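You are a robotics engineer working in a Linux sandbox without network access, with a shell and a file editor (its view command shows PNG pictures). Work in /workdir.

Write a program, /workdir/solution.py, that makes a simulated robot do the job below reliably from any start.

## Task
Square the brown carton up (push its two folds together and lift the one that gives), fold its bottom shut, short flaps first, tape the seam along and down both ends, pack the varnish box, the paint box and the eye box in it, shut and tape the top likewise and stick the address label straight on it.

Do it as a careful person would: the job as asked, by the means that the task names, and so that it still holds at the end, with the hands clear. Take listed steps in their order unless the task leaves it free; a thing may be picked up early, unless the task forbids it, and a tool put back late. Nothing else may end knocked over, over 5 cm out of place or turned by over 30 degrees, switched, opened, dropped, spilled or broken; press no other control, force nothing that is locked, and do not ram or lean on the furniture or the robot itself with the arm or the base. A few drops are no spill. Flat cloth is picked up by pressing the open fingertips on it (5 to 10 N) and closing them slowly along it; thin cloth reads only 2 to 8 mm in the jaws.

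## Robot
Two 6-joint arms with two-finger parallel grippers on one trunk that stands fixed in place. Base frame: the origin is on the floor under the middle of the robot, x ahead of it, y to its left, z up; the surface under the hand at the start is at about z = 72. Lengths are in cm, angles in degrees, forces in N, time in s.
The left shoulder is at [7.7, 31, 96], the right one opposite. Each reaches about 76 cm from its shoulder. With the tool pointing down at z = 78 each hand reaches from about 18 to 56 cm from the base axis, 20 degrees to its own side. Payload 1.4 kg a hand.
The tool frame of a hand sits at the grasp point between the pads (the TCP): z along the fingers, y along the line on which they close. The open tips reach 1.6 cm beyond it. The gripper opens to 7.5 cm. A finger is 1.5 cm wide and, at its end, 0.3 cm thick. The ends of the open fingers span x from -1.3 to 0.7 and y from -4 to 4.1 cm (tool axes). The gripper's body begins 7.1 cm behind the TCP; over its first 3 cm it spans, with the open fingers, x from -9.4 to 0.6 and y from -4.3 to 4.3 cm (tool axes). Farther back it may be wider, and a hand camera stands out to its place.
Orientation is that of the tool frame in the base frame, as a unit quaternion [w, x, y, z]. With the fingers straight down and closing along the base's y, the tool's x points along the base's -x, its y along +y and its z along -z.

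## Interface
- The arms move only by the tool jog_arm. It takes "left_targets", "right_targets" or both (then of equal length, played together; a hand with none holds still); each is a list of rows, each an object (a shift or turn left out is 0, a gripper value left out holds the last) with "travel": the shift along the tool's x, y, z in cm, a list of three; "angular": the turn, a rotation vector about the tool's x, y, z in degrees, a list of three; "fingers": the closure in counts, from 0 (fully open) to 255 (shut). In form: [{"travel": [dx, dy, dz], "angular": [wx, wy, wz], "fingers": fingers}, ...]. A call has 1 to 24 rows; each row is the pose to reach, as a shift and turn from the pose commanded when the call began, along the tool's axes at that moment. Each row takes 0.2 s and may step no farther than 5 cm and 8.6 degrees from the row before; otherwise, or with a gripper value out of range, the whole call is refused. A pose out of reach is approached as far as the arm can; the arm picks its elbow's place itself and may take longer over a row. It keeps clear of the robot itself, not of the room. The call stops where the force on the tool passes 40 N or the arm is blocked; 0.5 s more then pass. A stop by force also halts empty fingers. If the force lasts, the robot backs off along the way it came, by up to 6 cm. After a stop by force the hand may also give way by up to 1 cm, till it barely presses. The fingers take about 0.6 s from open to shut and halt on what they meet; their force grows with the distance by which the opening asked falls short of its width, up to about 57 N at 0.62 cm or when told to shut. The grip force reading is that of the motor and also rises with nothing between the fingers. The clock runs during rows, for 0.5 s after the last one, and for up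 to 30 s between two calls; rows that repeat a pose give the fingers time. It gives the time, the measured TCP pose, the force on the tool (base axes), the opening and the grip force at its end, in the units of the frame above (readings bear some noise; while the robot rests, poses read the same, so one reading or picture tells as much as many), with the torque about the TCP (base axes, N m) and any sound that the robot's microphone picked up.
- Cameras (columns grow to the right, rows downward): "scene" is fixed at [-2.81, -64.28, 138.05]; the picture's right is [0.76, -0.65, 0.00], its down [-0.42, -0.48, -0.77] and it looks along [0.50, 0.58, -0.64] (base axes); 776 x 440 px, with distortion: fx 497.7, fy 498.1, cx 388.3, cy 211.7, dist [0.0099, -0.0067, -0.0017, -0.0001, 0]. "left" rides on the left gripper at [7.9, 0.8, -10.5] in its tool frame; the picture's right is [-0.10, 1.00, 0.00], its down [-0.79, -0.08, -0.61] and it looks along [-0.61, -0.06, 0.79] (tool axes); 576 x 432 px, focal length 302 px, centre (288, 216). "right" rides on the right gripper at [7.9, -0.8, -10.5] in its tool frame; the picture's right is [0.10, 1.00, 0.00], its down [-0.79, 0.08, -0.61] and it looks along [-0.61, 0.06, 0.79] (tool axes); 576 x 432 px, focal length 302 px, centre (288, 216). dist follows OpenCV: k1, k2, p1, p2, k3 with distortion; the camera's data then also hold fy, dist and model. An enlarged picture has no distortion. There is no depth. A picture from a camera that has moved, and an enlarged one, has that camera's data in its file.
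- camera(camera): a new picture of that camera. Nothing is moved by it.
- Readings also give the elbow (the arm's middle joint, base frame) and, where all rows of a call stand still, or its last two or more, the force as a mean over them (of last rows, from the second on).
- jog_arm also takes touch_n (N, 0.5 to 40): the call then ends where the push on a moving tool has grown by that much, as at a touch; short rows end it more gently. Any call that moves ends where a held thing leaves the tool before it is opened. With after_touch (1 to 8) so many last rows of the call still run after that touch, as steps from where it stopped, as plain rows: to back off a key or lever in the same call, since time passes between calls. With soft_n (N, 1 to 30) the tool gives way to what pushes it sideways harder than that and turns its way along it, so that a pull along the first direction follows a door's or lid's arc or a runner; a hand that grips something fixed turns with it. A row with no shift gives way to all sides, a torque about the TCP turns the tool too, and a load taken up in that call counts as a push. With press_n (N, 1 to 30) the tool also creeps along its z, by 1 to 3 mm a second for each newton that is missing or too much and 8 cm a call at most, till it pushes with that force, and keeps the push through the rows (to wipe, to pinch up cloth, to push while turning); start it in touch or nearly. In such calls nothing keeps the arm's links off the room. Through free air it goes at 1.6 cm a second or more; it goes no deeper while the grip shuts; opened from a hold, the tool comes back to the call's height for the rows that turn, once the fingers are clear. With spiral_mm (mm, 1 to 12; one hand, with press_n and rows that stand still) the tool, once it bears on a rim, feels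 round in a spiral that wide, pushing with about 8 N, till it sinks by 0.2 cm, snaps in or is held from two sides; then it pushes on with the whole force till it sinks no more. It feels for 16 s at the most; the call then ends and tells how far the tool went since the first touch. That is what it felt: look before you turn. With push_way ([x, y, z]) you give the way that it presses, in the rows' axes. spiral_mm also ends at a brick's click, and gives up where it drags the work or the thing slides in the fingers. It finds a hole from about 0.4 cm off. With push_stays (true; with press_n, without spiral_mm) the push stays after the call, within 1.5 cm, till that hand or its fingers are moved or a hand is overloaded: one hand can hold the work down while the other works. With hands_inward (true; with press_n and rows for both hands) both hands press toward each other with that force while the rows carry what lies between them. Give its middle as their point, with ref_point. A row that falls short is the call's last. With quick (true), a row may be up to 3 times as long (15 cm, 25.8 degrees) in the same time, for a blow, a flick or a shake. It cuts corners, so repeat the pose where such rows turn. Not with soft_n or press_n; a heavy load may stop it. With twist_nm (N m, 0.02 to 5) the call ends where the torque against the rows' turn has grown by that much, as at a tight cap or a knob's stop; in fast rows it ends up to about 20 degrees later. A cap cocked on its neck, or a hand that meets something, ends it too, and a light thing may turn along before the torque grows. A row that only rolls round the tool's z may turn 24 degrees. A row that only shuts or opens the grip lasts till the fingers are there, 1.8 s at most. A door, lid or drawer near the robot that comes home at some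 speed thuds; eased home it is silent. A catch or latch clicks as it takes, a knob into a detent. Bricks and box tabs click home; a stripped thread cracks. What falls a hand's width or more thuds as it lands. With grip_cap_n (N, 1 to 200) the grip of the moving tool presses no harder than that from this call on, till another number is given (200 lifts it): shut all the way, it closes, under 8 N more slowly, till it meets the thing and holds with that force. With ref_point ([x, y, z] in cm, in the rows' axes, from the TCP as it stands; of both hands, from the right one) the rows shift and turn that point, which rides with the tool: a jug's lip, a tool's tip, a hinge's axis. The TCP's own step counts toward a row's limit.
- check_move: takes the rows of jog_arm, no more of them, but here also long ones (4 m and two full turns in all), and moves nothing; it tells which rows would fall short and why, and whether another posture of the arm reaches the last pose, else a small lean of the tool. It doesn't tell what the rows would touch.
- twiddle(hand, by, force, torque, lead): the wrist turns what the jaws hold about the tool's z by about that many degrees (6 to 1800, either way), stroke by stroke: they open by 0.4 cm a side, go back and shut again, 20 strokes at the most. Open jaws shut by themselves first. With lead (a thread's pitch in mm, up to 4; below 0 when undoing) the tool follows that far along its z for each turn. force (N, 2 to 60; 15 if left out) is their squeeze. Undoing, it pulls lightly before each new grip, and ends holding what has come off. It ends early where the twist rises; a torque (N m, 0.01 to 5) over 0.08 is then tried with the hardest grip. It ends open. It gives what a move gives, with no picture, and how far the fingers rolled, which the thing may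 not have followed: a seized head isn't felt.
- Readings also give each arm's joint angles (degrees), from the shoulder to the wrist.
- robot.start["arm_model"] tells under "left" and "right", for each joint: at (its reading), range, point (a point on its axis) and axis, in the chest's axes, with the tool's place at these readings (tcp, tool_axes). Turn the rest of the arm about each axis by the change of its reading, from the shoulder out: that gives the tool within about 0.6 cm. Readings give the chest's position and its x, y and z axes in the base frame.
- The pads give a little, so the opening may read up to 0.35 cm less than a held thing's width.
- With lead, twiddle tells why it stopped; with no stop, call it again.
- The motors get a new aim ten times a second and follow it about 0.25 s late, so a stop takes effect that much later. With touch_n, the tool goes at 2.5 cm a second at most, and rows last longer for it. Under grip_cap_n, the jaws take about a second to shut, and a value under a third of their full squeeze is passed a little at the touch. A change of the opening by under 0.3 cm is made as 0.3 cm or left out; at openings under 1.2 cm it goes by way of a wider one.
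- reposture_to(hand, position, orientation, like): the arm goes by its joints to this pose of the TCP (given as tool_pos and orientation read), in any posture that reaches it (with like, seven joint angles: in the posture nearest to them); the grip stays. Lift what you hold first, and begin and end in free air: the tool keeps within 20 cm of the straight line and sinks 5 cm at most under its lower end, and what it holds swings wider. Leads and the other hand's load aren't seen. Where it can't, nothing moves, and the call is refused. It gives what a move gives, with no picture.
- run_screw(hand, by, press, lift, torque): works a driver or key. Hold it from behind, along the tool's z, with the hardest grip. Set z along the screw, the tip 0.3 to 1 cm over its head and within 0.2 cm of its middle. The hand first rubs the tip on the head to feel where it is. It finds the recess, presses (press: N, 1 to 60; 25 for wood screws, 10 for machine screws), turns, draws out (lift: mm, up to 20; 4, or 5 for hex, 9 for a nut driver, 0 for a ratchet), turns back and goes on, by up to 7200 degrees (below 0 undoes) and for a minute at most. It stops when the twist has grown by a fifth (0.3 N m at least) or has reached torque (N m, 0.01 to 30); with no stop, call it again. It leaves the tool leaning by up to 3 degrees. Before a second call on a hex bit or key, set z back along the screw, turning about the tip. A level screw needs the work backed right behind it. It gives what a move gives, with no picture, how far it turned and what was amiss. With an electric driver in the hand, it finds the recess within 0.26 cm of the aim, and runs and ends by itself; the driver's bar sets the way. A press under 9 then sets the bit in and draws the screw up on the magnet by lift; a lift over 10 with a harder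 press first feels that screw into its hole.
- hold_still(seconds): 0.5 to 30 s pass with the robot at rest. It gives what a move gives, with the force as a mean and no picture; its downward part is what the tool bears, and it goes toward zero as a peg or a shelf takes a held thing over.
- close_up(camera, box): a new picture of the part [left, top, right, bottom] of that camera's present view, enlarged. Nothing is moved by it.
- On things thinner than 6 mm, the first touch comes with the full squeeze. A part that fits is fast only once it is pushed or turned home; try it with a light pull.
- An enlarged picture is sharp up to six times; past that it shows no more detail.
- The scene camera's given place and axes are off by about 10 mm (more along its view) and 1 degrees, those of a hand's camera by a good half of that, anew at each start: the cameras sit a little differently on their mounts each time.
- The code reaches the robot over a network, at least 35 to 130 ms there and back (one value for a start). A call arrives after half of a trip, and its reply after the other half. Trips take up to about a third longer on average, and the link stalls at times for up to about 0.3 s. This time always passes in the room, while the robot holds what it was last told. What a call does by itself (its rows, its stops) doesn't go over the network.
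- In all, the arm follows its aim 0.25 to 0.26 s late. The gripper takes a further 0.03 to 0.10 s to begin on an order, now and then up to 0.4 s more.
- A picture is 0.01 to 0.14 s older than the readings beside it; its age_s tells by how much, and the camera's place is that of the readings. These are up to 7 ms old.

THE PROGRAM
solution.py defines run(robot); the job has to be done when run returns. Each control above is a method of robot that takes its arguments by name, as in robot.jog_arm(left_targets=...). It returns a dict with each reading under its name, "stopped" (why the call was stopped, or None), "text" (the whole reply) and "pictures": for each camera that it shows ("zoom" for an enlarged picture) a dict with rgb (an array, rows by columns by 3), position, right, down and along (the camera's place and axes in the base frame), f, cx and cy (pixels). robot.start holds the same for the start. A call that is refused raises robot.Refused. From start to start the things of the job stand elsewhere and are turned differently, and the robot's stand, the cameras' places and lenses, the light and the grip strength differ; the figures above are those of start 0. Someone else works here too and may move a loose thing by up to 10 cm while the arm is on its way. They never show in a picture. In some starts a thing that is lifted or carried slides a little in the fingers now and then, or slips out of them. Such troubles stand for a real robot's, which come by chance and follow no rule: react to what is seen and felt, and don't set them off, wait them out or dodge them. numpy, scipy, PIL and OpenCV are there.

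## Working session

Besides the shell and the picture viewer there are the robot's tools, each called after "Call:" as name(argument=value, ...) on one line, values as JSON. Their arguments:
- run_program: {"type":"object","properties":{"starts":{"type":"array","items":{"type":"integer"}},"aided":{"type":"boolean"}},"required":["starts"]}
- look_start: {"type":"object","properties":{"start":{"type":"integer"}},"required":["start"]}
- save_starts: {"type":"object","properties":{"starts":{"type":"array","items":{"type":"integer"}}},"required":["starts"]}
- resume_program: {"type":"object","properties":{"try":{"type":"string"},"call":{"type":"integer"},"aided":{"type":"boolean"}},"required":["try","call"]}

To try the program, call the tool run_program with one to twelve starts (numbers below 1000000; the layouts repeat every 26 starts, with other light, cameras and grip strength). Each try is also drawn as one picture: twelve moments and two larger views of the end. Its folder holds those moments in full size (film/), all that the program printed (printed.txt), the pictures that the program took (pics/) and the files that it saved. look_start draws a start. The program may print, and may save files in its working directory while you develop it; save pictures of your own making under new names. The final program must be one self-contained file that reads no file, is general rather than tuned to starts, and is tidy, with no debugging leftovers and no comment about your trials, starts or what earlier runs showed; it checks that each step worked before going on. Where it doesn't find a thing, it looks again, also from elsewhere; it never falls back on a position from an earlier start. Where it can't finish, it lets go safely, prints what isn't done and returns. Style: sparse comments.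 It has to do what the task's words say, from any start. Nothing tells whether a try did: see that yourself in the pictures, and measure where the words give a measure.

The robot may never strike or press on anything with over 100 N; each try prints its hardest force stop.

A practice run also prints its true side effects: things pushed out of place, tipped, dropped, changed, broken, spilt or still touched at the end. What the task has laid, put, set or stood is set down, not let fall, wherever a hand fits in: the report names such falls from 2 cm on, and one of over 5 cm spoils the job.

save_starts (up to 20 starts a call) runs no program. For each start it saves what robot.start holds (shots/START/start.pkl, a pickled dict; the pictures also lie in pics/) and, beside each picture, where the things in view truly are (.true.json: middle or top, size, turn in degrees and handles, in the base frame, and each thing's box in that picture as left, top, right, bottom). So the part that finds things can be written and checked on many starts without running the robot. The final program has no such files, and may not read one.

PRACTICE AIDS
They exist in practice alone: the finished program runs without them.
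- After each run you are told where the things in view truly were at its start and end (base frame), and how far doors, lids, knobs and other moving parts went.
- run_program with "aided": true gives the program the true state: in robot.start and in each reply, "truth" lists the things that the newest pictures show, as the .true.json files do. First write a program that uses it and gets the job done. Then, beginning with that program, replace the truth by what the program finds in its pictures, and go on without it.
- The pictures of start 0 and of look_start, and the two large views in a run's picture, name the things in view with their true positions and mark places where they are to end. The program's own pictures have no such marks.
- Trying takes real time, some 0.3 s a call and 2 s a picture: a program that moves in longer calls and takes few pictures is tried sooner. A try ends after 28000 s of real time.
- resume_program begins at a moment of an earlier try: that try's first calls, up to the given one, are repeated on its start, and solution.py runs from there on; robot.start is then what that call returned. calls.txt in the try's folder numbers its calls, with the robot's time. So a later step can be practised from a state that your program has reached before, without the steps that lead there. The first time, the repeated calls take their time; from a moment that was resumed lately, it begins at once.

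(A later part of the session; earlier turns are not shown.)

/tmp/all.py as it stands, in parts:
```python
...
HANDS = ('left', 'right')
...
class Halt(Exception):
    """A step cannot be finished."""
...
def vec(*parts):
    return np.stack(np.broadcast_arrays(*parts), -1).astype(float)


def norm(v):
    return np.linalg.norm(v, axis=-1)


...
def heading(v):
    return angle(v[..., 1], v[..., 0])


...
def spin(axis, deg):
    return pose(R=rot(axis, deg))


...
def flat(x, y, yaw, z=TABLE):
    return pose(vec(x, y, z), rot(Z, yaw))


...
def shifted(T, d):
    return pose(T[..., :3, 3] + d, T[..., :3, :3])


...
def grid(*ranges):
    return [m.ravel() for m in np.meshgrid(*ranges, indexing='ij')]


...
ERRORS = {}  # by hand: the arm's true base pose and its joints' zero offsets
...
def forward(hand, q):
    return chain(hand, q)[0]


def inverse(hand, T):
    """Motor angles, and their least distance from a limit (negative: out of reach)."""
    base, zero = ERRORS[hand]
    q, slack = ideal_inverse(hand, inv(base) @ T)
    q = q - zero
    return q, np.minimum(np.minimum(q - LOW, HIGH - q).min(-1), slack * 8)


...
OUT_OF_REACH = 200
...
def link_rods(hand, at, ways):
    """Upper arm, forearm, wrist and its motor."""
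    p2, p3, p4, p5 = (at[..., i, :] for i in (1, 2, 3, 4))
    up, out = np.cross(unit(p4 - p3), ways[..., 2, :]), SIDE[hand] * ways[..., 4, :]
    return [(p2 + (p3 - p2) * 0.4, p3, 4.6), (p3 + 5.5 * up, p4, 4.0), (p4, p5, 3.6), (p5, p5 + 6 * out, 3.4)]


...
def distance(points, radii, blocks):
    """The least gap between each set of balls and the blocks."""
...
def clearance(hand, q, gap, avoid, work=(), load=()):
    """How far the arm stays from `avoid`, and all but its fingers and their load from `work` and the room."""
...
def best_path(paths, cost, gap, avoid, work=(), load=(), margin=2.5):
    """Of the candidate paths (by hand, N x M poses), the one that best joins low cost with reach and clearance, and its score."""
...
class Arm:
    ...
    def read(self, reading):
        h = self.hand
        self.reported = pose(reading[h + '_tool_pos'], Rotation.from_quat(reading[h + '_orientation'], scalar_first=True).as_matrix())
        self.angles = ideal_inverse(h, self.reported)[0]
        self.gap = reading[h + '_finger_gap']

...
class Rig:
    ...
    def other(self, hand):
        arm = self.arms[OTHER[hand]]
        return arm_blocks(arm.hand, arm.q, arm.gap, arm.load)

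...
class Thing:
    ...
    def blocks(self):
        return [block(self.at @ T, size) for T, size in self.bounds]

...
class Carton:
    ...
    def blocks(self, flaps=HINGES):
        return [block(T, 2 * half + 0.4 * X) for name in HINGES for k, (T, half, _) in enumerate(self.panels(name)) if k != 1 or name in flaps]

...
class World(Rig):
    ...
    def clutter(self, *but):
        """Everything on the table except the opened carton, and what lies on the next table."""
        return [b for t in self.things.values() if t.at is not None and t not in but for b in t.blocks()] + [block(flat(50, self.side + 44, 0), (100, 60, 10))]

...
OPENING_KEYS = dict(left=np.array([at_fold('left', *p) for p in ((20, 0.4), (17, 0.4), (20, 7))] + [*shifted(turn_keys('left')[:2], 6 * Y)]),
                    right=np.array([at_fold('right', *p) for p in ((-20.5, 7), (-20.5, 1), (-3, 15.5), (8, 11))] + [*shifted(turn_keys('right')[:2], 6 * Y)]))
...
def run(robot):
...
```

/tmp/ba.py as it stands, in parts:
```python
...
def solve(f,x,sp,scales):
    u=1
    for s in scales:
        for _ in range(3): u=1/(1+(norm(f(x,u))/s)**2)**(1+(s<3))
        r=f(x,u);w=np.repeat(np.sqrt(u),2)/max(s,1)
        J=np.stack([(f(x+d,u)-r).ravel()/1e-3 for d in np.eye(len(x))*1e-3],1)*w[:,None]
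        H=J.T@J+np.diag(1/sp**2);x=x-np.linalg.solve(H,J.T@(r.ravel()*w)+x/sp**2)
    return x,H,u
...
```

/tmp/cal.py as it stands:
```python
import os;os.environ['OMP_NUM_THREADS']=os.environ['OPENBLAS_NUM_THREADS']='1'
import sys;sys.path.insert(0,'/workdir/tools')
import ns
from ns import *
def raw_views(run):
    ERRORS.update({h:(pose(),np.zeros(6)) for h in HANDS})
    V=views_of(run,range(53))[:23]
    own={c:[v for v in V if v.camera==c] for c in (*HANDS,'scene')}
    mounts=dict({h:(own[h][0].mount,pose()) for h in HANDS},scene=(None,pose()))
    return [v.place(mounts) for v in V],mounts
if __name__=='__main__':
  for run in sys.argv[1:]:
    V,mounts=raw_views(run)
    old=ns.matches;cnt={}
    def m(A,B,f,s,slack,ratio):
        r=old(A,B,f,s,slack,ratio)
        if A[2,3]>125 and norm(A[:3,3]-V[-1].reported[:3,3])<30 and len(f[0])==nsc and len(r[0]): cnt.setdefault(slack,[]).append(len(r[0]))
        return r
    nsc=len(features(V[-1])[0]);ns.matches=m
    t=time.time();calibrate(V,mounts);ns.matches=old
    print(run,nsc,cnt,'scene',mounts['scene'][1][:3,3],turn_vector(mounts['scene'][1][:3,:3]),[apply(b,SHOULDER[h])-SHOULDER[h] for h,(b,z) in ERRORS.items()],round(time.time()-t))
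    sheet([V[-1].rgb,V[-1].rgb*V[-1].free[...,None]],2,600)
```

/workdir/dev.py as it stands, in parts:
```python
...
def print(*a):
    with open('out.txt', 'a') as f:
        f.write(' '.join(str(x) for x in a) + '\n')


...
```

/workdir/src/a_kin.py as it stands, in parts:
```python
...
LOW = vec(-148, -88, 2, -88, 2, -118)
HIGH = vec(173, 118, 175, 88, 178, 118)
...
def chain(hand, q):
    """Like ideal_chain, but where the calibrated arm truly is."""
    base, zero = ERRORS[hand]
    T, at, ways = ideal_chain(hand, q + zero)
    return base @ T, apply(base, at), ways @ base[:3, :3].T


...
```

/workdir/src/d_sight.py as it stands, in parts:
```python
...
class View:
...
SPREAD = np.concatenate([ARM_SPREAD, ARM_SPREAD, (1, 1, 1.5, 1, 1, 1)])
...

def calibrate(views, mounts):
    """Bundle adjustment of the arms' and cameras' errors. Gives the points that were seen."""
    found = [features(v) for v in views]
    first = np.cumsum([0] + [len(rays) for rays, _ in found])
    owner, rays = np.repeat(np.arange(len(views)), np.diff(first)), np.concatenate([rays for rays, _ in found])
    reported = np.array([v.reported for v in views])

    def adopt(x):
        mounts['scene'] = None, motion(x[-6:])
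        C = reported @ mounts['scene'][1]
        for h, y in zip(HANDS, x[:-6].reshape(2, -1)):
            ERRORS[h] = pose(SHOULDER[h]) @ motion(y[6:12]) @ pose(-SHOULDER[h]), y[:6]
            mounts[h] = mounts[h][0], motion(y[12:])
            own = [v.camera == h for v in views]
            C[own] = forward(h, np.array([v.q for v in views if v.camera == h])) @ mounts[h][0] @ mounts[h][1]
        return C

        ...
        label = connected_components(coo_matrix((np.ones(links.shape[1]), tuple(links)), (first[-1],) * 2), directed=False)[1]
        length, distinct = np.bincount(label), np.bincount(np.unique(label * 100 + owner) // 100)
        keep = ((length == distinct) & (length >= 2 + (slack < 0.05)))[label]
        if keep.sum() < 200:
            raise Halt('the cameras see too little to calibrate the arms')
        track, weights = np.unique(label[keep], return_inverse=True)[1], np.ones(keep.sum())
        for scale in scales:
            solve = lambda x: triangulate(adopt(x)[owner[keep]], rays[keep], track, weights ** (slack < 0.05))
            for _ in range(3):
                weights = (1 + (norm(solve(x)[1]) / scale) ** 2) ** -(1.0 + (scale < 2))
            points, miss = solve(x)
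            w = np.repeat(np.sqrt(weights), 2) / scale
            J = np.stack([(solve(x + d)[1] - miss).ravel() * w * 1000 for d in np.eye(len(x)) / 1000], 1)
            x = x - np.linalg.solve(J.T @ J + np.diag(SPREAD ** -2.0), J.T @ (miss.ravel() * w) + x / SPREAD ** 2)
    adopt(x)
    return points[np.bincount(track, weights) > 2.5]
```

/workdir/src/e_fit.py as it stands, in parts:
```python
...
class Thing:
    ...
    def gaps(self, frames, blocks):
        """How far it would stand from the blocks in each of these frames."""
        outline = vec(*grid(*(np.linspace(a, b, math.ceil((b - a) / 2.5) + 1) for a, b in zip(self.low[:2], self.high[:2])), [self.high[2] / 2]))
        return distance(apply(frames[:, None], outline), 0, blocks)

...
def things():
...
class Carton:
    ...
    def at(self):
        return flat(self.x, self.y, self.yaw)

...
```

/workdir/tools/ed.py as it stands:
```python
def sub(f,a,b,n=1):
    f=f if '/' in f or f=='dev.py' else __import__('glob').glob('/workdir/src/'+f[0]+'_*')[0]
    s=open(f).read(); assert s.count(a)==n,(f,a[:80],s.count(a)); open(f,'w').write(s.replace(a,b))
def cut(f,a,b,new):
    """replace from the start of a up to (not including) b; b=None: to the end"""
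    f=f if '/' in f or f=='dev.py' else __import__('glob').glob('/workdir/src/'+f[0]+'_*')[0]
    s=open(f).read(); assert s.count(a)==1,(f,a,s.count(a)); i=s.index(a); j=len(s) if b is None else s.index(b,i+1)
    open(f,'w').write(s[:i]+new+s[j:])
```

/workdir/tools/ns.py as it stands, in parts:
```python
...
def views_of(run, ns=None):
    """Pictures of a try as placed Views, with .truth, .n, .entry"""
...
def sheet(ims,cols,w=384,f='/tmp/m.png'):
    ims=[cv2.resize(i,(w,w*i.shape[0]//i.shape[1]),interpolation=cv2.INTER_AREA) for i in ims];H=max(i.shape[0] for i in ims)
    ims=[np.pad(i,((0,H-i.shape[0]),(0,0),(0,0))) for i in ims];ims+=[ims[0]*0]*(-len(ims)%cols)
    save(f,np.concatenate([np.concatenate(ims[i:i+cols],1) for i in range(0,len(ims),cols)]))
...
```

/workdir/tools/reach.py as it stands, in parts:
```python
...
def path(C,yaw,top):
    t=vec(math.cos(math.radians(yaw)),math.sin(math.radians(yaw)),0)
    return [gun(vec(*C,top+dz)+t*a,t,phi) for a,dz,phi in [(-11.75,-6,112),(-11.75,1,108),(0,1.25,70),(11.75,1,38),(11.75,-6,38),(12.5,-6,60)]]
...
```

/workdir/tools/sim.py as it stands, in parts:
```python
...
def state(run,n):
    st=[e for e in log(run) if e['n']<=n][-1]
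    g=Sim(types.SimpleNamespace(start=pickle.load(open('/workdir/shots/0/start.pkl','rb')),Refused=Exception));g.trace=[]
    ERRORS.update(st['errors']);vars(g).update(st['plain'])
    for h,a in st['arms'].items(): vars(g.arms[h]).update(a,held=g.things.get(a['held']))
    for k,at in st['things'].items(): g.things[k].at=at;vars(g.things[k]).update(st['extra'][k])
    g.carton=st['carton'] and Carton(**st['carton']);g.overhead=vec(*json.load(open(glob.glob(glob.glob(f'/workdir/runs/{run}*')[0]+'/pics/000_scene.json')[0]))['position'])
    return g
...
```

```bash
cd /workdir && PYTHONPATH=tools python3 - <<'E'
from ed import *
cut('d',"            for _ in range(3):\n                weights =","            J = np.stack","""            trust = lambda miss: (1 + (norm(miss) / scale) ** 2) ** -(1.0 + (scale < 2))
            for _ in range(3):
                weights = trust(solve(x)[1])
            points, miss = solve(x)
            w = np.repeat(np.sqrt(np.minimum(weights, trust(miss))), 2) / scale
""")
sub('d',"""    adopt(x)
    return points""","""    plausible = np.abs(x / SPREAD).max() < 4.5
    adopt(x * plausible)
    if not plausible:
        raise Halt('the pictures do not agree with the arms')
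    return points""")
E
cat > /tmp/cal3.py <<'E'
import sys;sys.path.insert(0,'/tmp')
from cal import *
from multiprocessing import Pool
src=open('/workdir/src/d_sight.py').read()
exec(src[src.index('def calibrate'):].replace("    plausible =","    mounts['z']=np.abs(x/SPREAD).max()\n    plausible ="),vars(ns))
def one(run):
    V,mounts=raw_views(run);ns.calibrate(V,mounts)
    return run[-6:]+' %.1f'%mounts['z']
R=[d.split('/')[-1] for d in sorted(glob.glob('/workdir/runs/088*')+glob.glob('/workdir/runs/079*')+glob.glob('/workdir/runs/078*'))]
print(*Pool(2).map(one,R),sep=' | ')
E
python3 /tmp/cal3.py
cat > /tmp/op.py <<'E'
import sys;sys.path.insert(0,'/workdir/tools')
import ns
from sim import *
g=state('088_start118',86)
print({n:(t.at[:2,3],round(heading(t.at[:3,0]))) for n,t in g.things.items()},g.fold_place)
def go(tag,KEYS,fixed):
    now=g.flat.at
    dx, dy, turn = grid(np.arange(-12, 7, 1.5), np.arange(-14, 21, 2), np.arange(-32, 33, 4))
    frames = shifted(now @ spin(Z, turn), vec(dx, dy, 0));effort = norm(vec(dx, dy, turn / 3));gaps = g.flat.gaps(frames, fixed)
    cost = effort / 5 + (effort > 0) * (4 + OUT_OF_REACH * (gaps < 0.3)) + 4 * np.maximum(1.5 - gaps, 0) ** 2 + np.maximum(g.edge + 8 - frames[:, 0, 3], 0) ** 2
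    i,s=best_path({h: frames[:, None] @ KEYS[h] for h in HANDS}, cost, 1, fixed, margin=1.5)
    print(tag,round(s),frames[i,:2,3],round(heading(frames[i,:3,0])),*[(inverse(h,frames[i]@KEYS[h])[1].round(),clearance(h,inverse(h,frames[i]@KEYS[h])[0],1,fixed).round(1)) for h in HANDS])
fx=g.clutter(g.flat,*g.boxes)
go('now',OPENING_KEYS,fx)
go('nogun',OPENING_KEYS,g.clutter(g.flat,g.gun,*g.boxes))
go('nocarry',{h:k[:-2] for h,k in OPENING_KEYS.items()},fx)
for d in (-1.5,-2.5): go('x%g'%d,{h:np.concatenate([shifted(k[:-2],d*X),k[-2:]]) for h,k in OPENING_KEYS.items()},fx)
E
python3 /tmp/op.py | sed 's/array//g'; grep -n "def things" -A42 src/e_fit.py
```

```text
tart37 1.5 | tart43 2.4 | tart44 1.4 | tart53 1.2 | tart54 2.0 | tart55 1.8 | tart79 2.4 | tart80 1.4 | tart81 2.1 | tart85 1.9 | tart89 2.0 | tart91 1.8 | tart95 1.7 | tart96 1.6 | art104 2.6 | art108 2.0 | art109 3.4 | art110 1.2 | art112 1.5 | art113 1.5 | art114 1.0 | art118 1.8 | art119 3.6 | art123 1.9 | art125 1.4 | art126 1.2
{'flat carton': (([39.2 , -8.16]), -7), 'leaflet': (([ 70.99, -11.75]), 1), 'label feeder': (([53.8, 22.4]), 0), 'tape gun': (([ 41.74, -44.54]), 10), 'varnish box': (([26., 28.]), 60), 'paint box': (([46., 38.]), 120), 'eye box': (([39.04, 27.92]), 54)} {'x': np.float64(39.5), 'y': np.float64(-14.0), 'yaw': np.float64(-3.0)}
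now 43 [ 42.2  -10.16] 1 (([64., 65., 58.,  8.,  6.]), ([-0.9,  0.2,  3.9,  1.8,  1.8])) (([35., 45., 37., 51., 11., 15.]), ([4.5, 0.4, 5.4, 5.4, 1.8, 1.8]))
nogun 5 [ 42.2  -14.16] -3 (([63., 63., 53., 15., 13.]), ([1.5, 4.5, 5.4, 1.8, 1.8])) (([35., 45., 38., 52., 10., 15.]), ([5.4, 5.4, 5.4, 5.4, 1.8, 1.8]))
nocarry 5 [36.2  -6.16] 1 (([52., 54., 54.]), ([1.6, 1.6, 5.4])) (([47., 59., 47., 60.]), ([5.4, 2. , 5.4, 5.4]))
x-1.5 42 [ 42.2  -10.16] -3 (([64., 64., 55., 12., 12.]), ([-0.9,  0.6,  4. ,  1.8,  1.8])) (([42., 52., 43., 55.,  7.,  9.]), ([4.9, 0.4, 5.4, 5.4, 1.8, 1.8]))
x-2.5 20 [ 42.2  -10.16] 5 (([58., 62., 60.,  4.,  1.]), ([0.1, 0.5, 5.3, 1.8, 1.8])) (([33., 43., 37., 52., 16., 21.]), ([4.6, 0.4, 5.4, 5.4, 1.8, 1.8]))
236:def things():
237-    slope = pose(vec(-9.65, 0, 0), rot(Y, 26.8))
238-    found = [Thing('flat carton', (-12.55, -18.1, 0), (12.55, 18.1, 1.2), [(cuboid((-12.55, -18.1, 0), (12.55, 18.1, 1.05)), 'card')], (0, (0, 0, 1), 8), (0, 50)),
239-             Thing('leaflet', (-9.65, -21, 0), (9.65, 21, 26.5), [(apply(slope, cuboid((0, -21, 0), (0, 21, 29.7))[:1]), 'white', 'card wall orange shade')],
240-                   (0, (-3, 0, 13), 8), (0, 30), [(slope @ pose(vec(3, 0, 13)), (9, 43, 34))]),
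241-             Thing('label feeder', (-8.3, -6, 0), (5.9, 6, 7.5), [(cuboid((-8.3, -3.8, 7.5), (3.1, 3.8, 7.5))[5:], 'white', 'grey dark'),
242-                                                                 (cuboid((-5, -6, 0), (5.9, 6, 7.3)), 'dark', 'white')], (1, (0, 0, 3), 4), (0, 50)),
243-             Thing('tape gun', (-15.35, -6.25, 0), (15.35, 6.25, 5.8), [(cuboid((-15.35, -2.8, 1), (-2.5, -0.65, 4.7)), 'red'), (tape_roll(), 'orange', 'red shade')],
244-                   (1, (3.4, 0.8, 3), 4), (0, 180), [bound((-15.35, -3, 0), (-2, -0.5, 4.8)), bound((-2, -4.7, 0), (8.9, 6.25, 5.8)), bound((8, -6.25, 0), (15.35, -1, 5.8))],
245-                   width=2.16, opening=5.5, squeeze=200, weight=5.4, rods=GUN_RODS),
246-             *map(make_box, BOXES)]
247-    return {t.name: t for t in found}
248-
249-
250-def table_edges(views):
251-    """The x of the table's front edge and the y of its left one, by their wooden trim."""
252-    xs, ys = np.arange(10, 62, 0.5), np.arange(-60, 56, 0.5)
253-    points = vec(*np.meshgrid(xs, ys, indexing='ij'), TABLE)
254-    wood, seen = np.zeros((2, len(xs), len(ys)))
255-    for v in views:
256-        tone, ok = v.sample(tones(v.rgb) - v.grey, points)
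257-        wood, seen = wood + ok * np.clip((tone[..., 0] - tone[..., 1]) / 0.6, 0, 1), seen + ok
258-    wood = wood / np.maximum(seen, 1)
259-    front = (wood[:-3] - wood[3:])[:66, ys < 25].mean(1).argmax()
260-    left = (wood[:, 3:] - wood[:, :-3])[front + 6:front + 40, ys[3:] > 20].mean(0).argmax()
261-    return xs[front] - 0.5, 21 + left / 2
262-
263-
264-def levelling(places):
265-    """The motion that brings the plane through the things' feet to the table's height."""
266-    middle = places.mean(0)
267-    A = np.concatenate([vec(1, *(places - middle)[:, :2].T), np.diag([0, 12, 12])])
268-    rise, by_x, by_y = np.linalg.lstsq(A, np.r_[places[:, 2] - TABLE, 0, 0, 0], rcond=None)[0]
269-    return pose(middle) @ motion(vec(0, 0, -rise, *np.degrees([-by_y, by_x, 0]))) @ pose(-middle)
270-
271-
272-# Each wall's upper crease: its place from the middle of the tube, the way inward, and half its length.
273-HINGES = dict(near=(-7.7, 0, 5.1, 0, 10.5), far=(7.7, 0, 5.1, 180, 10.5), left=(0, 10.7, 4.7, -90, 7.5), right=(0, -10.7, 4.7, 90, 7.5))
274-FLAP = 7.5
275-MOST_FOLDED = dict(near=60, far=60, left=100, right=100)  # as they rest without tape
276-LANE = np.concatenate([vec(0, -10.9, np.arange(-4, -0.9)), vec(0, np.arange(-9.5, 10), 0.2), vec(0, 10.9, np.arange(-1, -4.1, -1))])
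277-TAPED = 0.2
278-
```

```bash
cd /workdir && sed -i 's/np.abs(x \/ SPREAD).max() < 4.5/np.abs(x \/ SPREAD).max() < 5.5/' src/d_sight.py && sed -n 125,240p src/h_fold.py; cat src/j_pack.py
```

```text
            if not c.lying and abs(c.skew) < 3.5 and apart(c.at, flat(**place))[0] < 4:
                return
            self.carry(Carton(**place), 0.7 if c.lying else 1.5 * (c.skew < 3))
            self.look(rivals=[c] * c.lying)
        if self.carton.lying or abs(self.carton.skew) > 6:
            raise Halt('the carton does not stand square')

    def plan_fold(self, hand, name, end, avoid=(), slope=52, at_first=()):
        """The hand's track for folding a flap, and the lean of its flank. Some blocks are in the way only at first."""
        Rs = leanings(np.arange(0, 65, 8))
        i, aside = grid(np.arange(len(Rs)), (3, 5, 7) if at_first else (0,))
        H = self.carton.hinge(name) @ pose(aside[:, None] * Y)
        flank, back = (slopes[i] for slopes in flanks(H[0], Rs))
        paths = np.stack([on_flap(H, Rs[i], flank, a, lift) for a, lift in ((0, 3), (0, 0), (end / 1.8, 0), (end / 1.3, 0), (end, 0), (end / 2, 3.5))], 1)
        cost = ((flank - slope) / 10) ** 2 + (np.maximum(-55 - back, 0) / 5) ** 2 + (aside / 5) ** 2
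        if at_first:
            near = np.flatnonzero((cost < 8) & (inverse(hand, paths)[1].min(1) > 0))
            cost += OUT_OF_REACH
            cost[near] += 2 * np.maximum(1 - clearance(hand, inverse(hand, paths[near, 1:3])[0], 0, at_first).min(1), 0) ** 2 - OUT_OF_REACH
        k = self.choose(hand, paths, cost, 0, [*self.clutter(), *avoid, *self.carton.flap_blocks(name)], self.carton.blocks(()), 1.5)
        return lambda a, lift=0.0: on_flap(H[k], Rs[i[k]], flank[k], a, lift), flank[k]

    def plan_backing(self, hand, name, avoid):
        """Poses before and at the top of a wall, where a fingertip keeps the carton from sliding."""
        H, Rs = self.carton.hinge(name), leanings(np.arange(0, 73, 8))
        paths = np.stack([tip_at(apply(H, vec(-d, 0, -1.0 if getattr(self.carton, name) < 20 else -1.8)), Rs, END) for d in (3.5, 0.4)], 1)
        cost = (np.maximum(flanks(H, Rs)[0] + 12, 0) / 5) ** 2
        return paths[self.choose(hand, paths, cost, 0, self.clutter() + avoid, self.carton.blocks(), 1.5)]

    def push_flap(self, hand, name, track, flank, end, slack=1.0):
        """Take a flap round with as much force as it needs. Gives the angle reached."""
        arm, holder, Q = self.arms[hand], self.arms[OTHER[hand]], self.carton.hinge(name)[:3, :3]
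        angles = np.arange(0, 125)
        tips = apply(np.array([track(a) for a in angles]), END)
        now, force, most, bearing = norm(tips - arm.tip).argmin(), 4.5, 9, holder.force * Z
        for _ in range(20):
            goal = min(now + 15, end)
            lean = np.clip(goal - 5, flank, 92)
            push = force * Q @ vec(cos(lean), 0, -sin(lean))
            back = bearing - Q[:, 0] * max(push @ Q[:, 0] - slack, 0)
            self.line({hand: track(goal), holder.hand: holder.aim}, {hand: push, holder.hand: back}, step=1, rest=1)
            now = norm(tips - arm.tip).argmin()
            if now > end - 6 or (force >= most and goal - now >= 6):
                break
            force = np.clip(force + 0.12 * (goal - now - 3), 3.5, most)
        return now

    def let_up(self, tracks, reached):
        for a, lift in ((0.9, 0.5), (0.7, 1), (0.45, 3.5)):
            self.line({h: track(a * reached, lift) for h, track in tracks.items()}, step=1.2)

    def fold(self, hand, name, end):
        """Fold a flap while the other hand backs the opposite wall."""
        holder, avoid = OTHER[hand], []
        for _ in range(3):
            track, flank = self.plan_fold(hand, name, end, avoid)
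            sweep = swept(hand, [track(a) for a in (0, 45, end)])
            backing = self.plan_backing(holder, OTHER[name], sweep)
            if clearance(holder, inverse(holder, backing)[0], 0, sweep).min() > 1:
                break
            avoid = swept(holder, backing)
        start = max(getattr(self.carton, name) - 10, 0)
        self.left.point = self.right.point = END
        self.bring({hand: track(start, 3), holder: backing[0]}, dict(left=0, right=0))
        self.line({hand: track(start), holder: backing[1]}, step=1)
        reached = self.push_flap(hand, name, track, flank, end)
        self.let_up({hand: track, holder: lambda *_: backing[1]}, reached)
        self.line({holder: backing[0]})
        self.carton = replace(self.carton, **{name: 0.53 * reached})

    def palm(self):
        """The right hand's poses away from, above and on both short flaps, which its fingertip and its heel hold down."""
        lean, way = grid(np.arange(-10, 11, 5), (-10, -5, 0))
        along = unit(POINT - HEEL)
        Rs = rot(Z, way) @ rot(Y, lean) @ rot(Z, 180) @ np.stack([-Y, -along, np.cross(Y, along)])
        paths = np.stack([self.carton.rim @ tip_at(vec(x, y, z), Rs, PALM) for x, y, z in ((1.8, -5, 11), (2.2, 0, 4.5), (3.6, 0, 0))], 1)
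        return paths[self.choose('right', paths, (lean / 4) ** 2 + (way / 4) ** 2, 0, self.clutter())]

    def trap_short_flaps(self):
        """Hold the short flaps down, bring the near flap over their edges, and fold it on once the right hand has left."""
        away, above, down = self.palm()
        self.carton = replace(start := self.carton, left=95, right=95)
        track, flank = self.plan_fold('left', 'near', 90, swept('right', [away]), 60, swept('right', [above, down]))
        self.carton, self.left.point, self.right.point = start, END, PALM
        self.bring(dict(left=track(0, 3), right=away), dict(left=0, right=0))
        self.line({'right': above}, step=1.5)
        self.line({'right': down}, {'right': -10 * Z}, step=0.7, rest=2)
        self.line({'left': track(0)}, step=1)
        reached = self.push_flap('left', 'near', track, flank, 56, 1.5)
        self.line({'left': track(reached), 'right': down}, {'left': -3 * Z, 'right': -7 * Z})
        self.line({'right': above}, step=1.2)
        self.line({'right': away})
        if reached > 34:
            reached = self.push_flap('left', 'near', track, 80, 90, 99)
        self.let_up({'left': track}, reached)
        self.carton = replace(start, left=85, right=85, near=0.53 * reached)

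    def shut(self, place):
        """Fold the short flaps, then the long ones over them, so far that they stay."""
        for _ in range(12):
            c = self.look(*HINGES)
            if norm(vec(*apart(c.at, flat(**place))) / (4, 10)) > 1:
                self.carry(replace(c, **place))
            elif min(c.left, c.right) < 47:
                name = 'right' if c.right < 47 else 'left'
                self.fold(name, name, 110)
            elif c.near < 32 or min(c.left, c.right) < 78:
                self.trap_short_flaps()
            elif c.far < 32:
                self.fold('right', 'far', 90)
            else:
                return
        raise Halt('the flaps do not stay folded')


# ----------------------------------------------------------------- packing

# Where each box goes across the carton. The eye box lies on the paint box.
PLACES = {'varnish box': 3.6, 'paint box': -3.2}


class Packer(Taper):
    def turn_over(self):
        for _ in range(5):
            before = self.carton
            if before.lower and not before.lying:
                return
            self.carry(Carton(**self.fold_place, lower=90, lying=not before.lying))
            self.look(rivals=[before])
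        raise Halt('the carton does not turn over')

    def hand_over(self, box, grips, grip_cost):
        """Lay a box where the right hand can take it, if it does not lie so."""
        for _ in range(3):
            goals, cost = self.box_places()
            strained = self.awkward('right', box, np.concatenate([[box.at], goals]), grips, grip_cost - grip_cost.min())
            if strained[0] < 5:
                return
            self.shift_box(box, goals, cost + apart(goals, box.at)[0] / 20 + 4 * strained[1:])

    def pack_box(self, box):
        c, under = self.carton, self.boxes[1]
        x, near_y, z = (*np.clip(under.inside[:2], -3.2, 3.2), under.high[2] + 0.7) if box is self.boxes[2] else (PLACES[box.name], None, 0.7)
        tilt, way, y, lean = grid(np.arange(0, 21, 5), (-1, 1), np.arange(-3.5, 3.6, 0.5), np.arange(-12, 13, 4))
        grips = side_grips(tilt, way, vec(0, 0, box.grip_height))
        held = lambda x, z, lean: pose(vec(x, y, z), rot(Y, lean) @ rot(Z, -90 * way))
        goals = held(x, z + box.high[1] * np.abs(sin(lean)), lean)
        way_in = np.stack([held(0, 20, -22), held(x / 2, 13, -12), held(x, 9, lean), shifted(goals, 2.5 * Z), goals], 1) @ grips[:, None]
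        q, cost = strain('right', c.at @ way_in)
        cost += 6 * np.maximum(2 - clearance('right', q, box.width + 1, [], c.blocks()).min(1), 0) ** 2 + (lean / 12) ** 2 + ((tilt - 12) / 10) ** 2
        if near_y is not None:
            cost += 4 * np.maximum(np.abs(y - near_y) - 1.5, 0) ** 2
        self.hand_over(box, grips[::len(grips) // 10], cost.reshape(10, -1).min(1))
        i = self.pick('right', box, grips, cost, c.at @ way_in)
        self.go('right', c.at @ way_in[i, 0], pace=0.7)
        at = self.glance()
        for T in way_in[i, :4]:
            self.line({'right': at @ T}, step=1.2)
        self.release('right', at @ goals[i], 2.5)
        box.at = None
        for T in way_in[i, 2::-1]:
            self.line({'right': at @ T}, step=1.5)
        if not self.note_if_packed(box):
            self.seek(box)

    def note_if_packed(self, box):
        frames = lambda P: self.carton.at @ flat(*P.T)
        view = self.picture('right', False)
        view.grey = view.grey + LIGHT_INSIDE
        if box.match([view], frames, (0, 0, 90, 2), (2.5, 3.5, 30, 1), 0.2):
            box.inside = apply(inv(self.carton.at), box.at[:3, 3])
        box.at = None
        return box.inside is not None

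    def seek(self, thing):
        """Find a thing that has got away. A box may have fallen into the carton."""
        if thing in self.boxes and self.carton and self.carton.lower:
            self.go('right', self.gaze('right', self.carton.at[:3, 3], self.obstacles(), 90, 36), 7.5)
            if self.note_if_packed(thing):
                return
        self.search(thing)

    def pack(self):
        for box in self.boxes:
            for _ in range(3):
                if box.inside is None:
                    self.pack_box(box)
            if box.inside is None:
                raise Halt(f'the {box.name} does not get into the carton')
```

```bash
cd /workdir && awk '$1>=225 && $1<=262 || /^STOP 24/' runs/088_start110/out.txt | cut -c1-220;  awk '$1>=478 && $1<=520 || /^STOP 49/' runs/088_start110/out.txt | cut -c1-220; echo; awk '$1>=262 && $1<=292 || /^STOP 27/' runs/088_start112/out.txt | cut -c1-220; sed -n '243,250p;496,499p' runs/088_start110/calls.txt | cut -c1-300
```

```text
239 SEEN (40.9 -13.8) yaw -4.3 skew -1.5 n32 f44 l85 r87 like 0.90/1337 | TRUE (41.1 -13.9 z84.6) yaw -4.5 skew -0.7 up -1.00 Bb=44 Bf=31 Bl=86 Br=87
239 > trap_short_flaps
STOP 244 stopped in row 9 (right hand): the arm was blocked (hand on something outside); the commanded pose is now the measured one ['shut', 'f', 'trap_short_flaps', 'line']
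STOP 248 stopped in row 2 (right hand): the force on the tool passed its limit at 40 N (the readings are from after the stop); the commande ['shut', 'f', 'trap_short_flaps', 'line']
260 SEEN (44.9 -14.0) yaw -23.2 skew -0.3 n39 f45 l86 r87 like 0.93/1453 | TRUE (45.1 -14.1 z84.6) yaw -23.3 skew 0.2 up -1.00 Bb=45 Bf=39 Bl=87 Br=86
260 SEEN (44.9 -13.9) yaw -23.1 skew 0.6 n40 f46 l87 r86 like 0.93/1453 | TRUE (45.1 -14.1 z84.6) yaw -23.3 skew 0.2 up -1.00 Bb=45 Bf=39 Bl=87 Br=86
260 > carry (39.5 -14.0) yaw 0.0 skew 0.6 n40 f46 l87 r86
480 seen varnish box True [37.04  0.55] err 0.3 0.1 yaw -0.3
485 > release left [52.  0.]
489 > pick right varnish box
495 seen varnish box True [58.14  0.63] err 0.3 -0.3 yaw 0.2
STOP 497 stopped in row 5 (right hand): the force on the tool passed its limit at 111 N (the readings are from after the stop); the command ['pack_box', 'f', 'pick', 'line']
504 SEEN (38.4 -15.2) yaw -1.8 skew 0.0 n0 f0 l0 r0 like 0.87/694 | TRUE (38.5 -15.3 z77.2) yaw -1.5 skew -0.2 up 1.00 Bb=90 Bf=90 Bl=90 Br=90
508 > release right [ 41.9 -15.8] 2.5
516 seen varnish box True [64.15  0.73] err 0.3 0.0 yaw 0.0
516 > pick left paint box
519 seen paint box True [87.21  0.7 ] err 0.1 -0.2 yaw -0.4

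272 SEEN (40.2 -17.1) yaw -5.0 skew -1.1 n32 f45 l87 r88 like 0.86/1351 | TRUE (40.4 -16.9 z84.6) yaw -5.0 skew -0.6 up -1.00 Bb=43 Bf=32 Bl=86 Br=87
272 > trap_short_flaps
STOP 277 stopped in row 9 (right hand): the force on the tool passed its limit at 70 N (the readings are from after the stop); the commande ['shut', 'f', 'trap_short_flaps', 'line']
243 457.9 s jog_arm
244 460.8 s jog_arm
245 462.0 s jog_arm
246 463.2 s jog_arm
247 464.8 s jog_arm
248 466.0 s jog_arm
249 467.4 s jog_arm
250 468.7 s jog_arm
496 933.8 s jog_arm
497 935.5 s jog_arm
498 937.5 s jog_arm
499 939.5 s jog_arm
```

```bash
cd /workdir && grep -n "def make_box" -B4 -A12 src/e_fit.py; grep -n "grip_height" src/*.py | cut -c1-150; cat > /tmp/b1.py <<'E'
import sys;sys.path.insert(0,'/workdir/tools')
import ns
from sim import *
V=views_of('088_start110',range(488,505))
for v in V:
    e=v.entry;ERRORS.update(e['errors']);a=e['arms']['right']
    print(v.n,v.camera,forward('right',a['angles'])[:3,3],forward('right',a['angles'])[:3,2],forward('right',a['angles'])[:3,0],a['angles'].round(),inverse('right',forward('right',a['angles']))[1].round(),e['r']['right_contact_force'],[ (t['centre'],t['yaw']) for t in v.truth if t['name']=='varnish box'])
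sheet([v.rgb for v in V if v.n in (490,491,492,493,494,495)],3,440)
print(V[-1].entry['extra']['varnish box']['taken_from'], V[-1].entry['arms']['right']['grip'])
E
python3 /tmp/b1.py
```

```text
218-
219-BOXES = {'varnish box': ('purple', 10.5, 4.3, 4.3), 'paint box': ('salmon rust', 9, 5, 3.2), 'eye box': ('teal', 6.2, 4, 2.8)}
220-
221-
222:def make_box(name, on_edge=False):
223-    colour, length, width, height = BOXES[name]
224-    if on_edge:
225-        width, height = height, width
226-    low, high = vec(-length / 2, -width / 2, 0), vec(length / 2, width / 2, height)
227-    rods = [(vec(1.5 - length / 2, 0, height / 2), vec(length / 2 - 1.5, 0, height / 2), width / 2 + 0.3)]
228-    return Thing(name, low, high, [(cuboid(low, high), colour, 'white wall grey floor')], (0, (0, 0, height * 0.7), 2), (0, 90),
229-                 width=width, opening=width + 2.4, grip_height=max(2.6, height - 1.1), squeeze=10, weight=0.5, rods=rods)
230-
231-
232-GUN_RODS = [(vec(3.4, 0.8, 2.9), vec(1.6, 0.4, 2.9), 2.9), (vec(-14.5, -1.7, 2.9), vec(-2.5, -1.7, 2.9), 1.9), (vec(8, -2.5, 2.9), vec(13, -4.5, 2.9), 2.6),
233-            *((vec(3.4 + 3 * cos(a), 0.8 + 3 * sin(a), 2.9), vec(3.4 + 3 * cos(a + 120), 0.8 + 3 * sin(a + 120), 2.9), 2.9) for a in (0, 120, 240))]
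234-
src/e_fit.py:229:                 width=width, opening=width + 2.4, grip_height=max(2.6, height - 1.1), squeeze=10, weight=0.5, rods=rods)
src/g_move.py:141:        grips, grip_cost = side_grips(tilt, way, vec(along, 0, box.grip_height)), (tilt / 25) ** 2 + (along / 1.5) ** 2
src/j_pack.py:32:        grips = side_grips(tilt, way, vec(0, 0, box.grip_height))Traceback (most recent call last):
  File "/tmp/b1.py", line 7, in <module>
    print(v.n,v.camera,forward('right',a['angles'])[:3,3],forward('right',a['angles'])[:3,2],forward('right',a['angles'])[:3,0],a['angles'].round(),inverse('right',forward('right',a['angles']))[1].round(),e['r']['right_contact_force'],[ (t['centre'],t['yaw']) for t in v.truth if t['name']=='varnish box'])
                                                                                                                                                                                                             ~~~~~~^^^^^^^^^^^^^^^^^^^^^^^
KeyError: 'right_contact_force'
```

View /tmp/m.png

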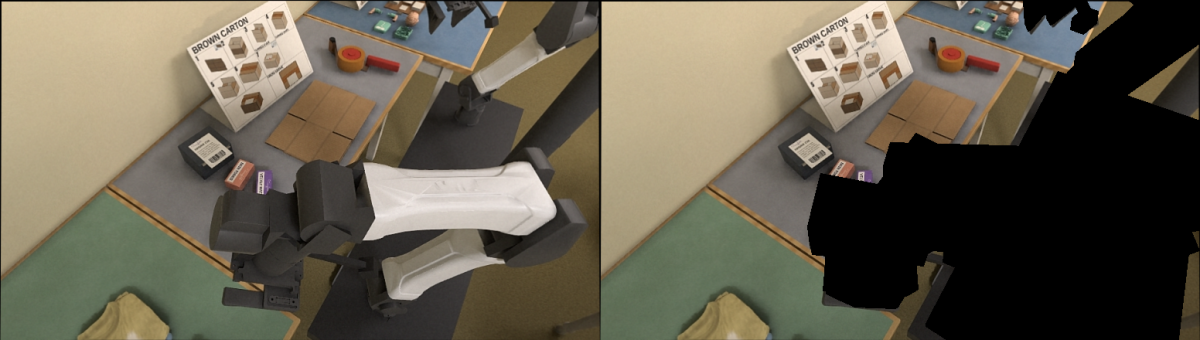

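```bash
cd /workdir && sed -i "s/e\['r'\]\['right_contact_force'\],//" /tmp/b1.py && python3 /tmp/b1.py; grep -h "force on the tool" runs/0[5-8]*/out.txt | sed 's/.*(\(left\|right\) hand).*limit at \([0-9]*\) N.*\[/\1 \2 [/' | sort -k2 -n -r | head -20
```

```text
494 right [52.1   0.58 83.72] [ 0.1  -0.03 -0.99] [ 0.86 -0.5   0.1 ] [  39.   70.   28.   76.   95. -110.] 1.0 [([52.6, 0.0, 74.1], 150.0)]
495 scene [52.1   0.58 83.72] [ 0.1  -0.03 -0.99] [ 0.86 -0.5   0.1 ] [  39.   70.   28.   76.   95. -110.] 1.0 [([52.6, 0.0, 74.1], 150.0)]
502 left [ 38.01 -14.6   94.56] [ 0.36 -0.09 -0.93] [-0.06 -1.    0.08] [ 39.  11. 103.  50. 107. -49.] 38.0 [([38.5, -15.7, 95.0], 88.0)]
503 right [ 38.01 -14.6   94.56] [ 0.36 -0.09 -0.93] [-0.06 -1.    0.08] [ 39.  11. 103.  50. 107. -49.] 38.0 [([38.5, -15.7, 95.0], 88.0)]
504 scene [ 38.01 -14.6   94.56] [ 0.36 -0.09 -0.93] [-0.06 -1.    0.08] [ 39.  11. 103.  50. 107. -49.] 38.0 [([38.5, -15.7, 95.0], 88.0)]
[[ 0.87  0.49  0.   51.72]
 [-0.49  0.87  0.    0.76]
 [ 0.    0.    1.   72.  ]
 [ 0.    0.    0.    1.  ]] [[ 1.    0.    0.09  0.  ]
 [ 0.   -1.    0.    0.  ]
 [ 0.09  0.   -1.    3.2 ]
 [ 0.    0.    0.    1.  ]]
right 111 ['pack_box', 'f', 'pick', 'line']
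right 70 ['shut', 'f', 'trap_short_flaps', 'line']
left 42 ['shift', 'f', 'pick', 'line']
right 40 ['shut', 'f', 'trap_short_flaps', 'line']
right 40 ['release', 'f', 'release', 'line']
right 40 ['release', 'f', 'release', 'line']
left 40 ['square_up', 'f', 'open_flat', 'line']
left 40 ['square_up', 'f', 'open_flat', 'line']
left 40 ['square_up', 'f', 'open_flat', 'line']
```

View /tmp/m.png

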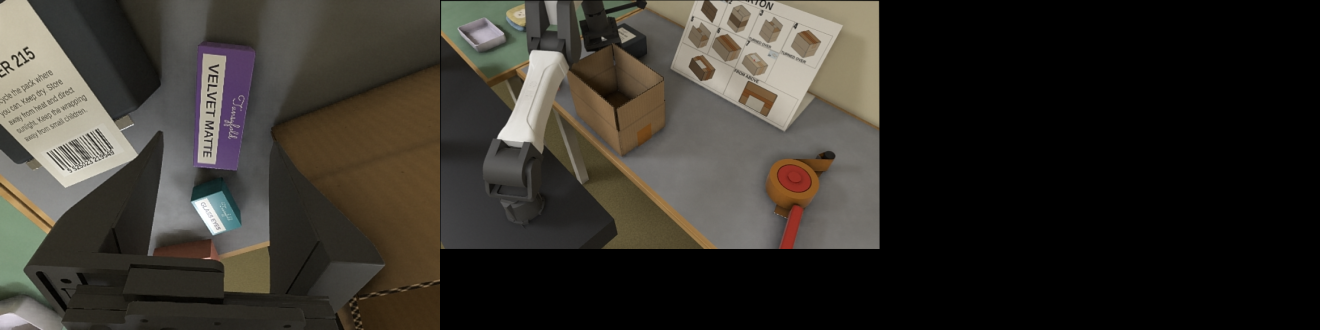

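```bash
cd /workdir && sed -n 1,75p src/a_kin.py | grep -v "^$" | tail -n +8 | head -0; sed -n '/^def chain/,/^def leverage/p' src/a_kin.py | head -0; cat > /tmp/b2.py <<'E'
import sys;sys.path.insert(0,'/workdir/tools')
import ns
from sim import *
g=state('088_start110',504);b=g.boxes[0];T=b.taken_from@g.right.grip
g0=state('088_start110',495);print(g0.carton,g0.feeder.at[:2,3])
for up in (4,2,1,0,-.5):
    P=shifted(T,up*Z);q,room=inverse('right',P)
    print(up,q.round(),room.round(1),'carton',clearance('right',q,6.7,g0.carton.blocks()).round(1),'feeder',clearance('right',q,6.7,g0.feeder.blocks()).round(1),'boxes',clearance('right',q,6.7,g0.boxes[1].blocks()+g0.boxes[2].blocks()).round(1),'other',clearance('right',q,6.7,g0.other('right')).round(1))
Tq,at,ways=chain('right',q);print(at.round(1))
for a,b_,r in link_rods('right',at,ways): print(a,b_,r,distance(np.linspace(a,b_,20)[None],r,g0.carton.blocks()))
print(LOW,HIGH)
E
python3 /tmp/b2.py; grep -n "score" runs/088_start110/out.txt | cut -c1-200; sed -n '/^def ideal_inverse/,/^def leverage/p' src/a_kin.py
```

```text
Carton(x=np.float64(39.065166820052745), y=np.float64(-13.883668706038208), yaw=np.float64(-1.497389315715624), skew=0.0, near=0.0, far=0.0, left=0.0, right=0.0, lower=90, lying=False) [60.84 10.77]
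4 [  40.   72.   34.   70.   95. -110.] 4.0 carton 1.5 feeder -0.0 boxes 5.4 other 5.4
2 [  40.   72.   37.   66.   95. -110.] 6.0 carton 1.5 feeder -0.0 boxes 5.4 other 5.4
1 [  40.   73.   38.   64.   95. -110.] 6.8 carton 1.5 feeder -0.0 boxes 5.4 other 5.4
0 [  40.   74.   39.   63.   95. -110.] 7.4 carton 1.3 feeder -0.0 boxes 5.1 other 5.4
-0.5 [  40.   74.   39.   62.   95. -110.] 7.6 carton 1.1 feeder -0.0 boxes 4.7 other 5.4
[[  6.4 -30.2  95.5]
 [  8.  -28.9  95.5]
 [ 27.3 -12.4 102.6]
 [ 46.4   3.5  98.3]
 [ 46.6   3.6  90.9]
 [ 46.6   3.6  90.9]]
[ 15.7  -22.3   98.31] [ 27.33 -12.42 102.55] 4.6 [5.4]
[ 27.99 -11.75 107.97] [46.38  3.55 98.28] 4.0 [6.]
[46.38  3.55 98.28] [46.63  3.61 90.88] 3.6 [3.32]
[46.63  3.61 90.88] [51.22  7.47 91.07] 3.4 [3.52]
[-148.  -88.    2.  -88.    2. -118.] [173. 118. 175.  88. 178. 118.]
76:  score 72 ['left'] ['f', 'pick'] 19 [4.  0.8 1.8 1.8 1. ]
80:  score 71 ['left'] ['f', 'pick'] 18 [0.9 1.  1.8 1.8 1. ]
84:  score 71 ['left'] ['f', 'pick'] 18 [0.9 1.  1.8 1.8 1. ]
88:  score 31 ['right'] ['f', 'pick'] 1 [1.3 0.4 1.1 5.4 4.3 1.  0.5 0.3]
96:  score 15 ['left'] ['f', 'pick'] 19 [5.4 5.4 5.4 5.4 3.1]
100:  score 43 ['right'] ['f', 'pick'] 5 [5.4 3.1 5.4 5.4 3.6 1.4 0.1 0. ]
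125:  score 19 ['right'] ['f', 'pick'] 24 [5.4 5.4 5.4 5.4 2.2 1.1 1.  0.6]
def ideal_inverse(hand, T):
    """Joint angles, and how much farther the arm could stretch."""
    s = SIDE[hand]
    w = apply(T, -WRIST_TO_TCP) - SHOULDER[hand]
    yaw = heading(w)
    M = rot(Z, -yaw) @ T[..., :3, :3] @ HAND0.T
    pitch, roll = angle(-M[..., 2, 0], M[..., 0, 0]), angle(-M[..., 1, 2], M[..., 1, 1])
    side = np.degrees(np.arcsin(np.clip(M[..., 1, 0], -1, 1)))
    r, h = norm(w[..., :2]) - 2 - 7.4 * cos(pitch), w[..., 2] + 7.4 * sin(pitch)
    d = np.hypot(r, h)
    bend = np.degrees(np.arccos(np.clip((d * d - UPPER ** 2 - FORE ** 2) / (2 * UPPER * FORE), -1, 1)))
    q2, q3 = angle(r, h) - angle(FORE * sin(bend), UPPER + FORE * cos(bend)), bend + angle(6, 24.5)
    return vec(-s * yaw, q2, q3, pitch - q2 - q3 + 90, 90 + s * side, -s * roll), UPPER + FORE - 0.3 - d


def chain(hand, q):
    """Like ideal_chain, but where the calibrated arm truly is."""
    base, zero = ERRORS[hand]
    T, at, ways = ideal_chain(hand, q + zero)
    return base @ T, apply(base, at), ways @ base[:3, :3].T


def forward(hand, q):
    return chain(hand, q)[0]


def inverse(hand, T):
    """Motor angles, and their least distance from a limit (negative: out of reach)."""
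    base, zero = ERRORS[hand]
    q, slack = ideal_inverse(hand, inv(base) @ T)
    q = q - zero
    return q, np.minimum(np.minimum(q - LOW, HIGH - q).min(-1), slack * 8)


def leverage(hand, q, point):
```

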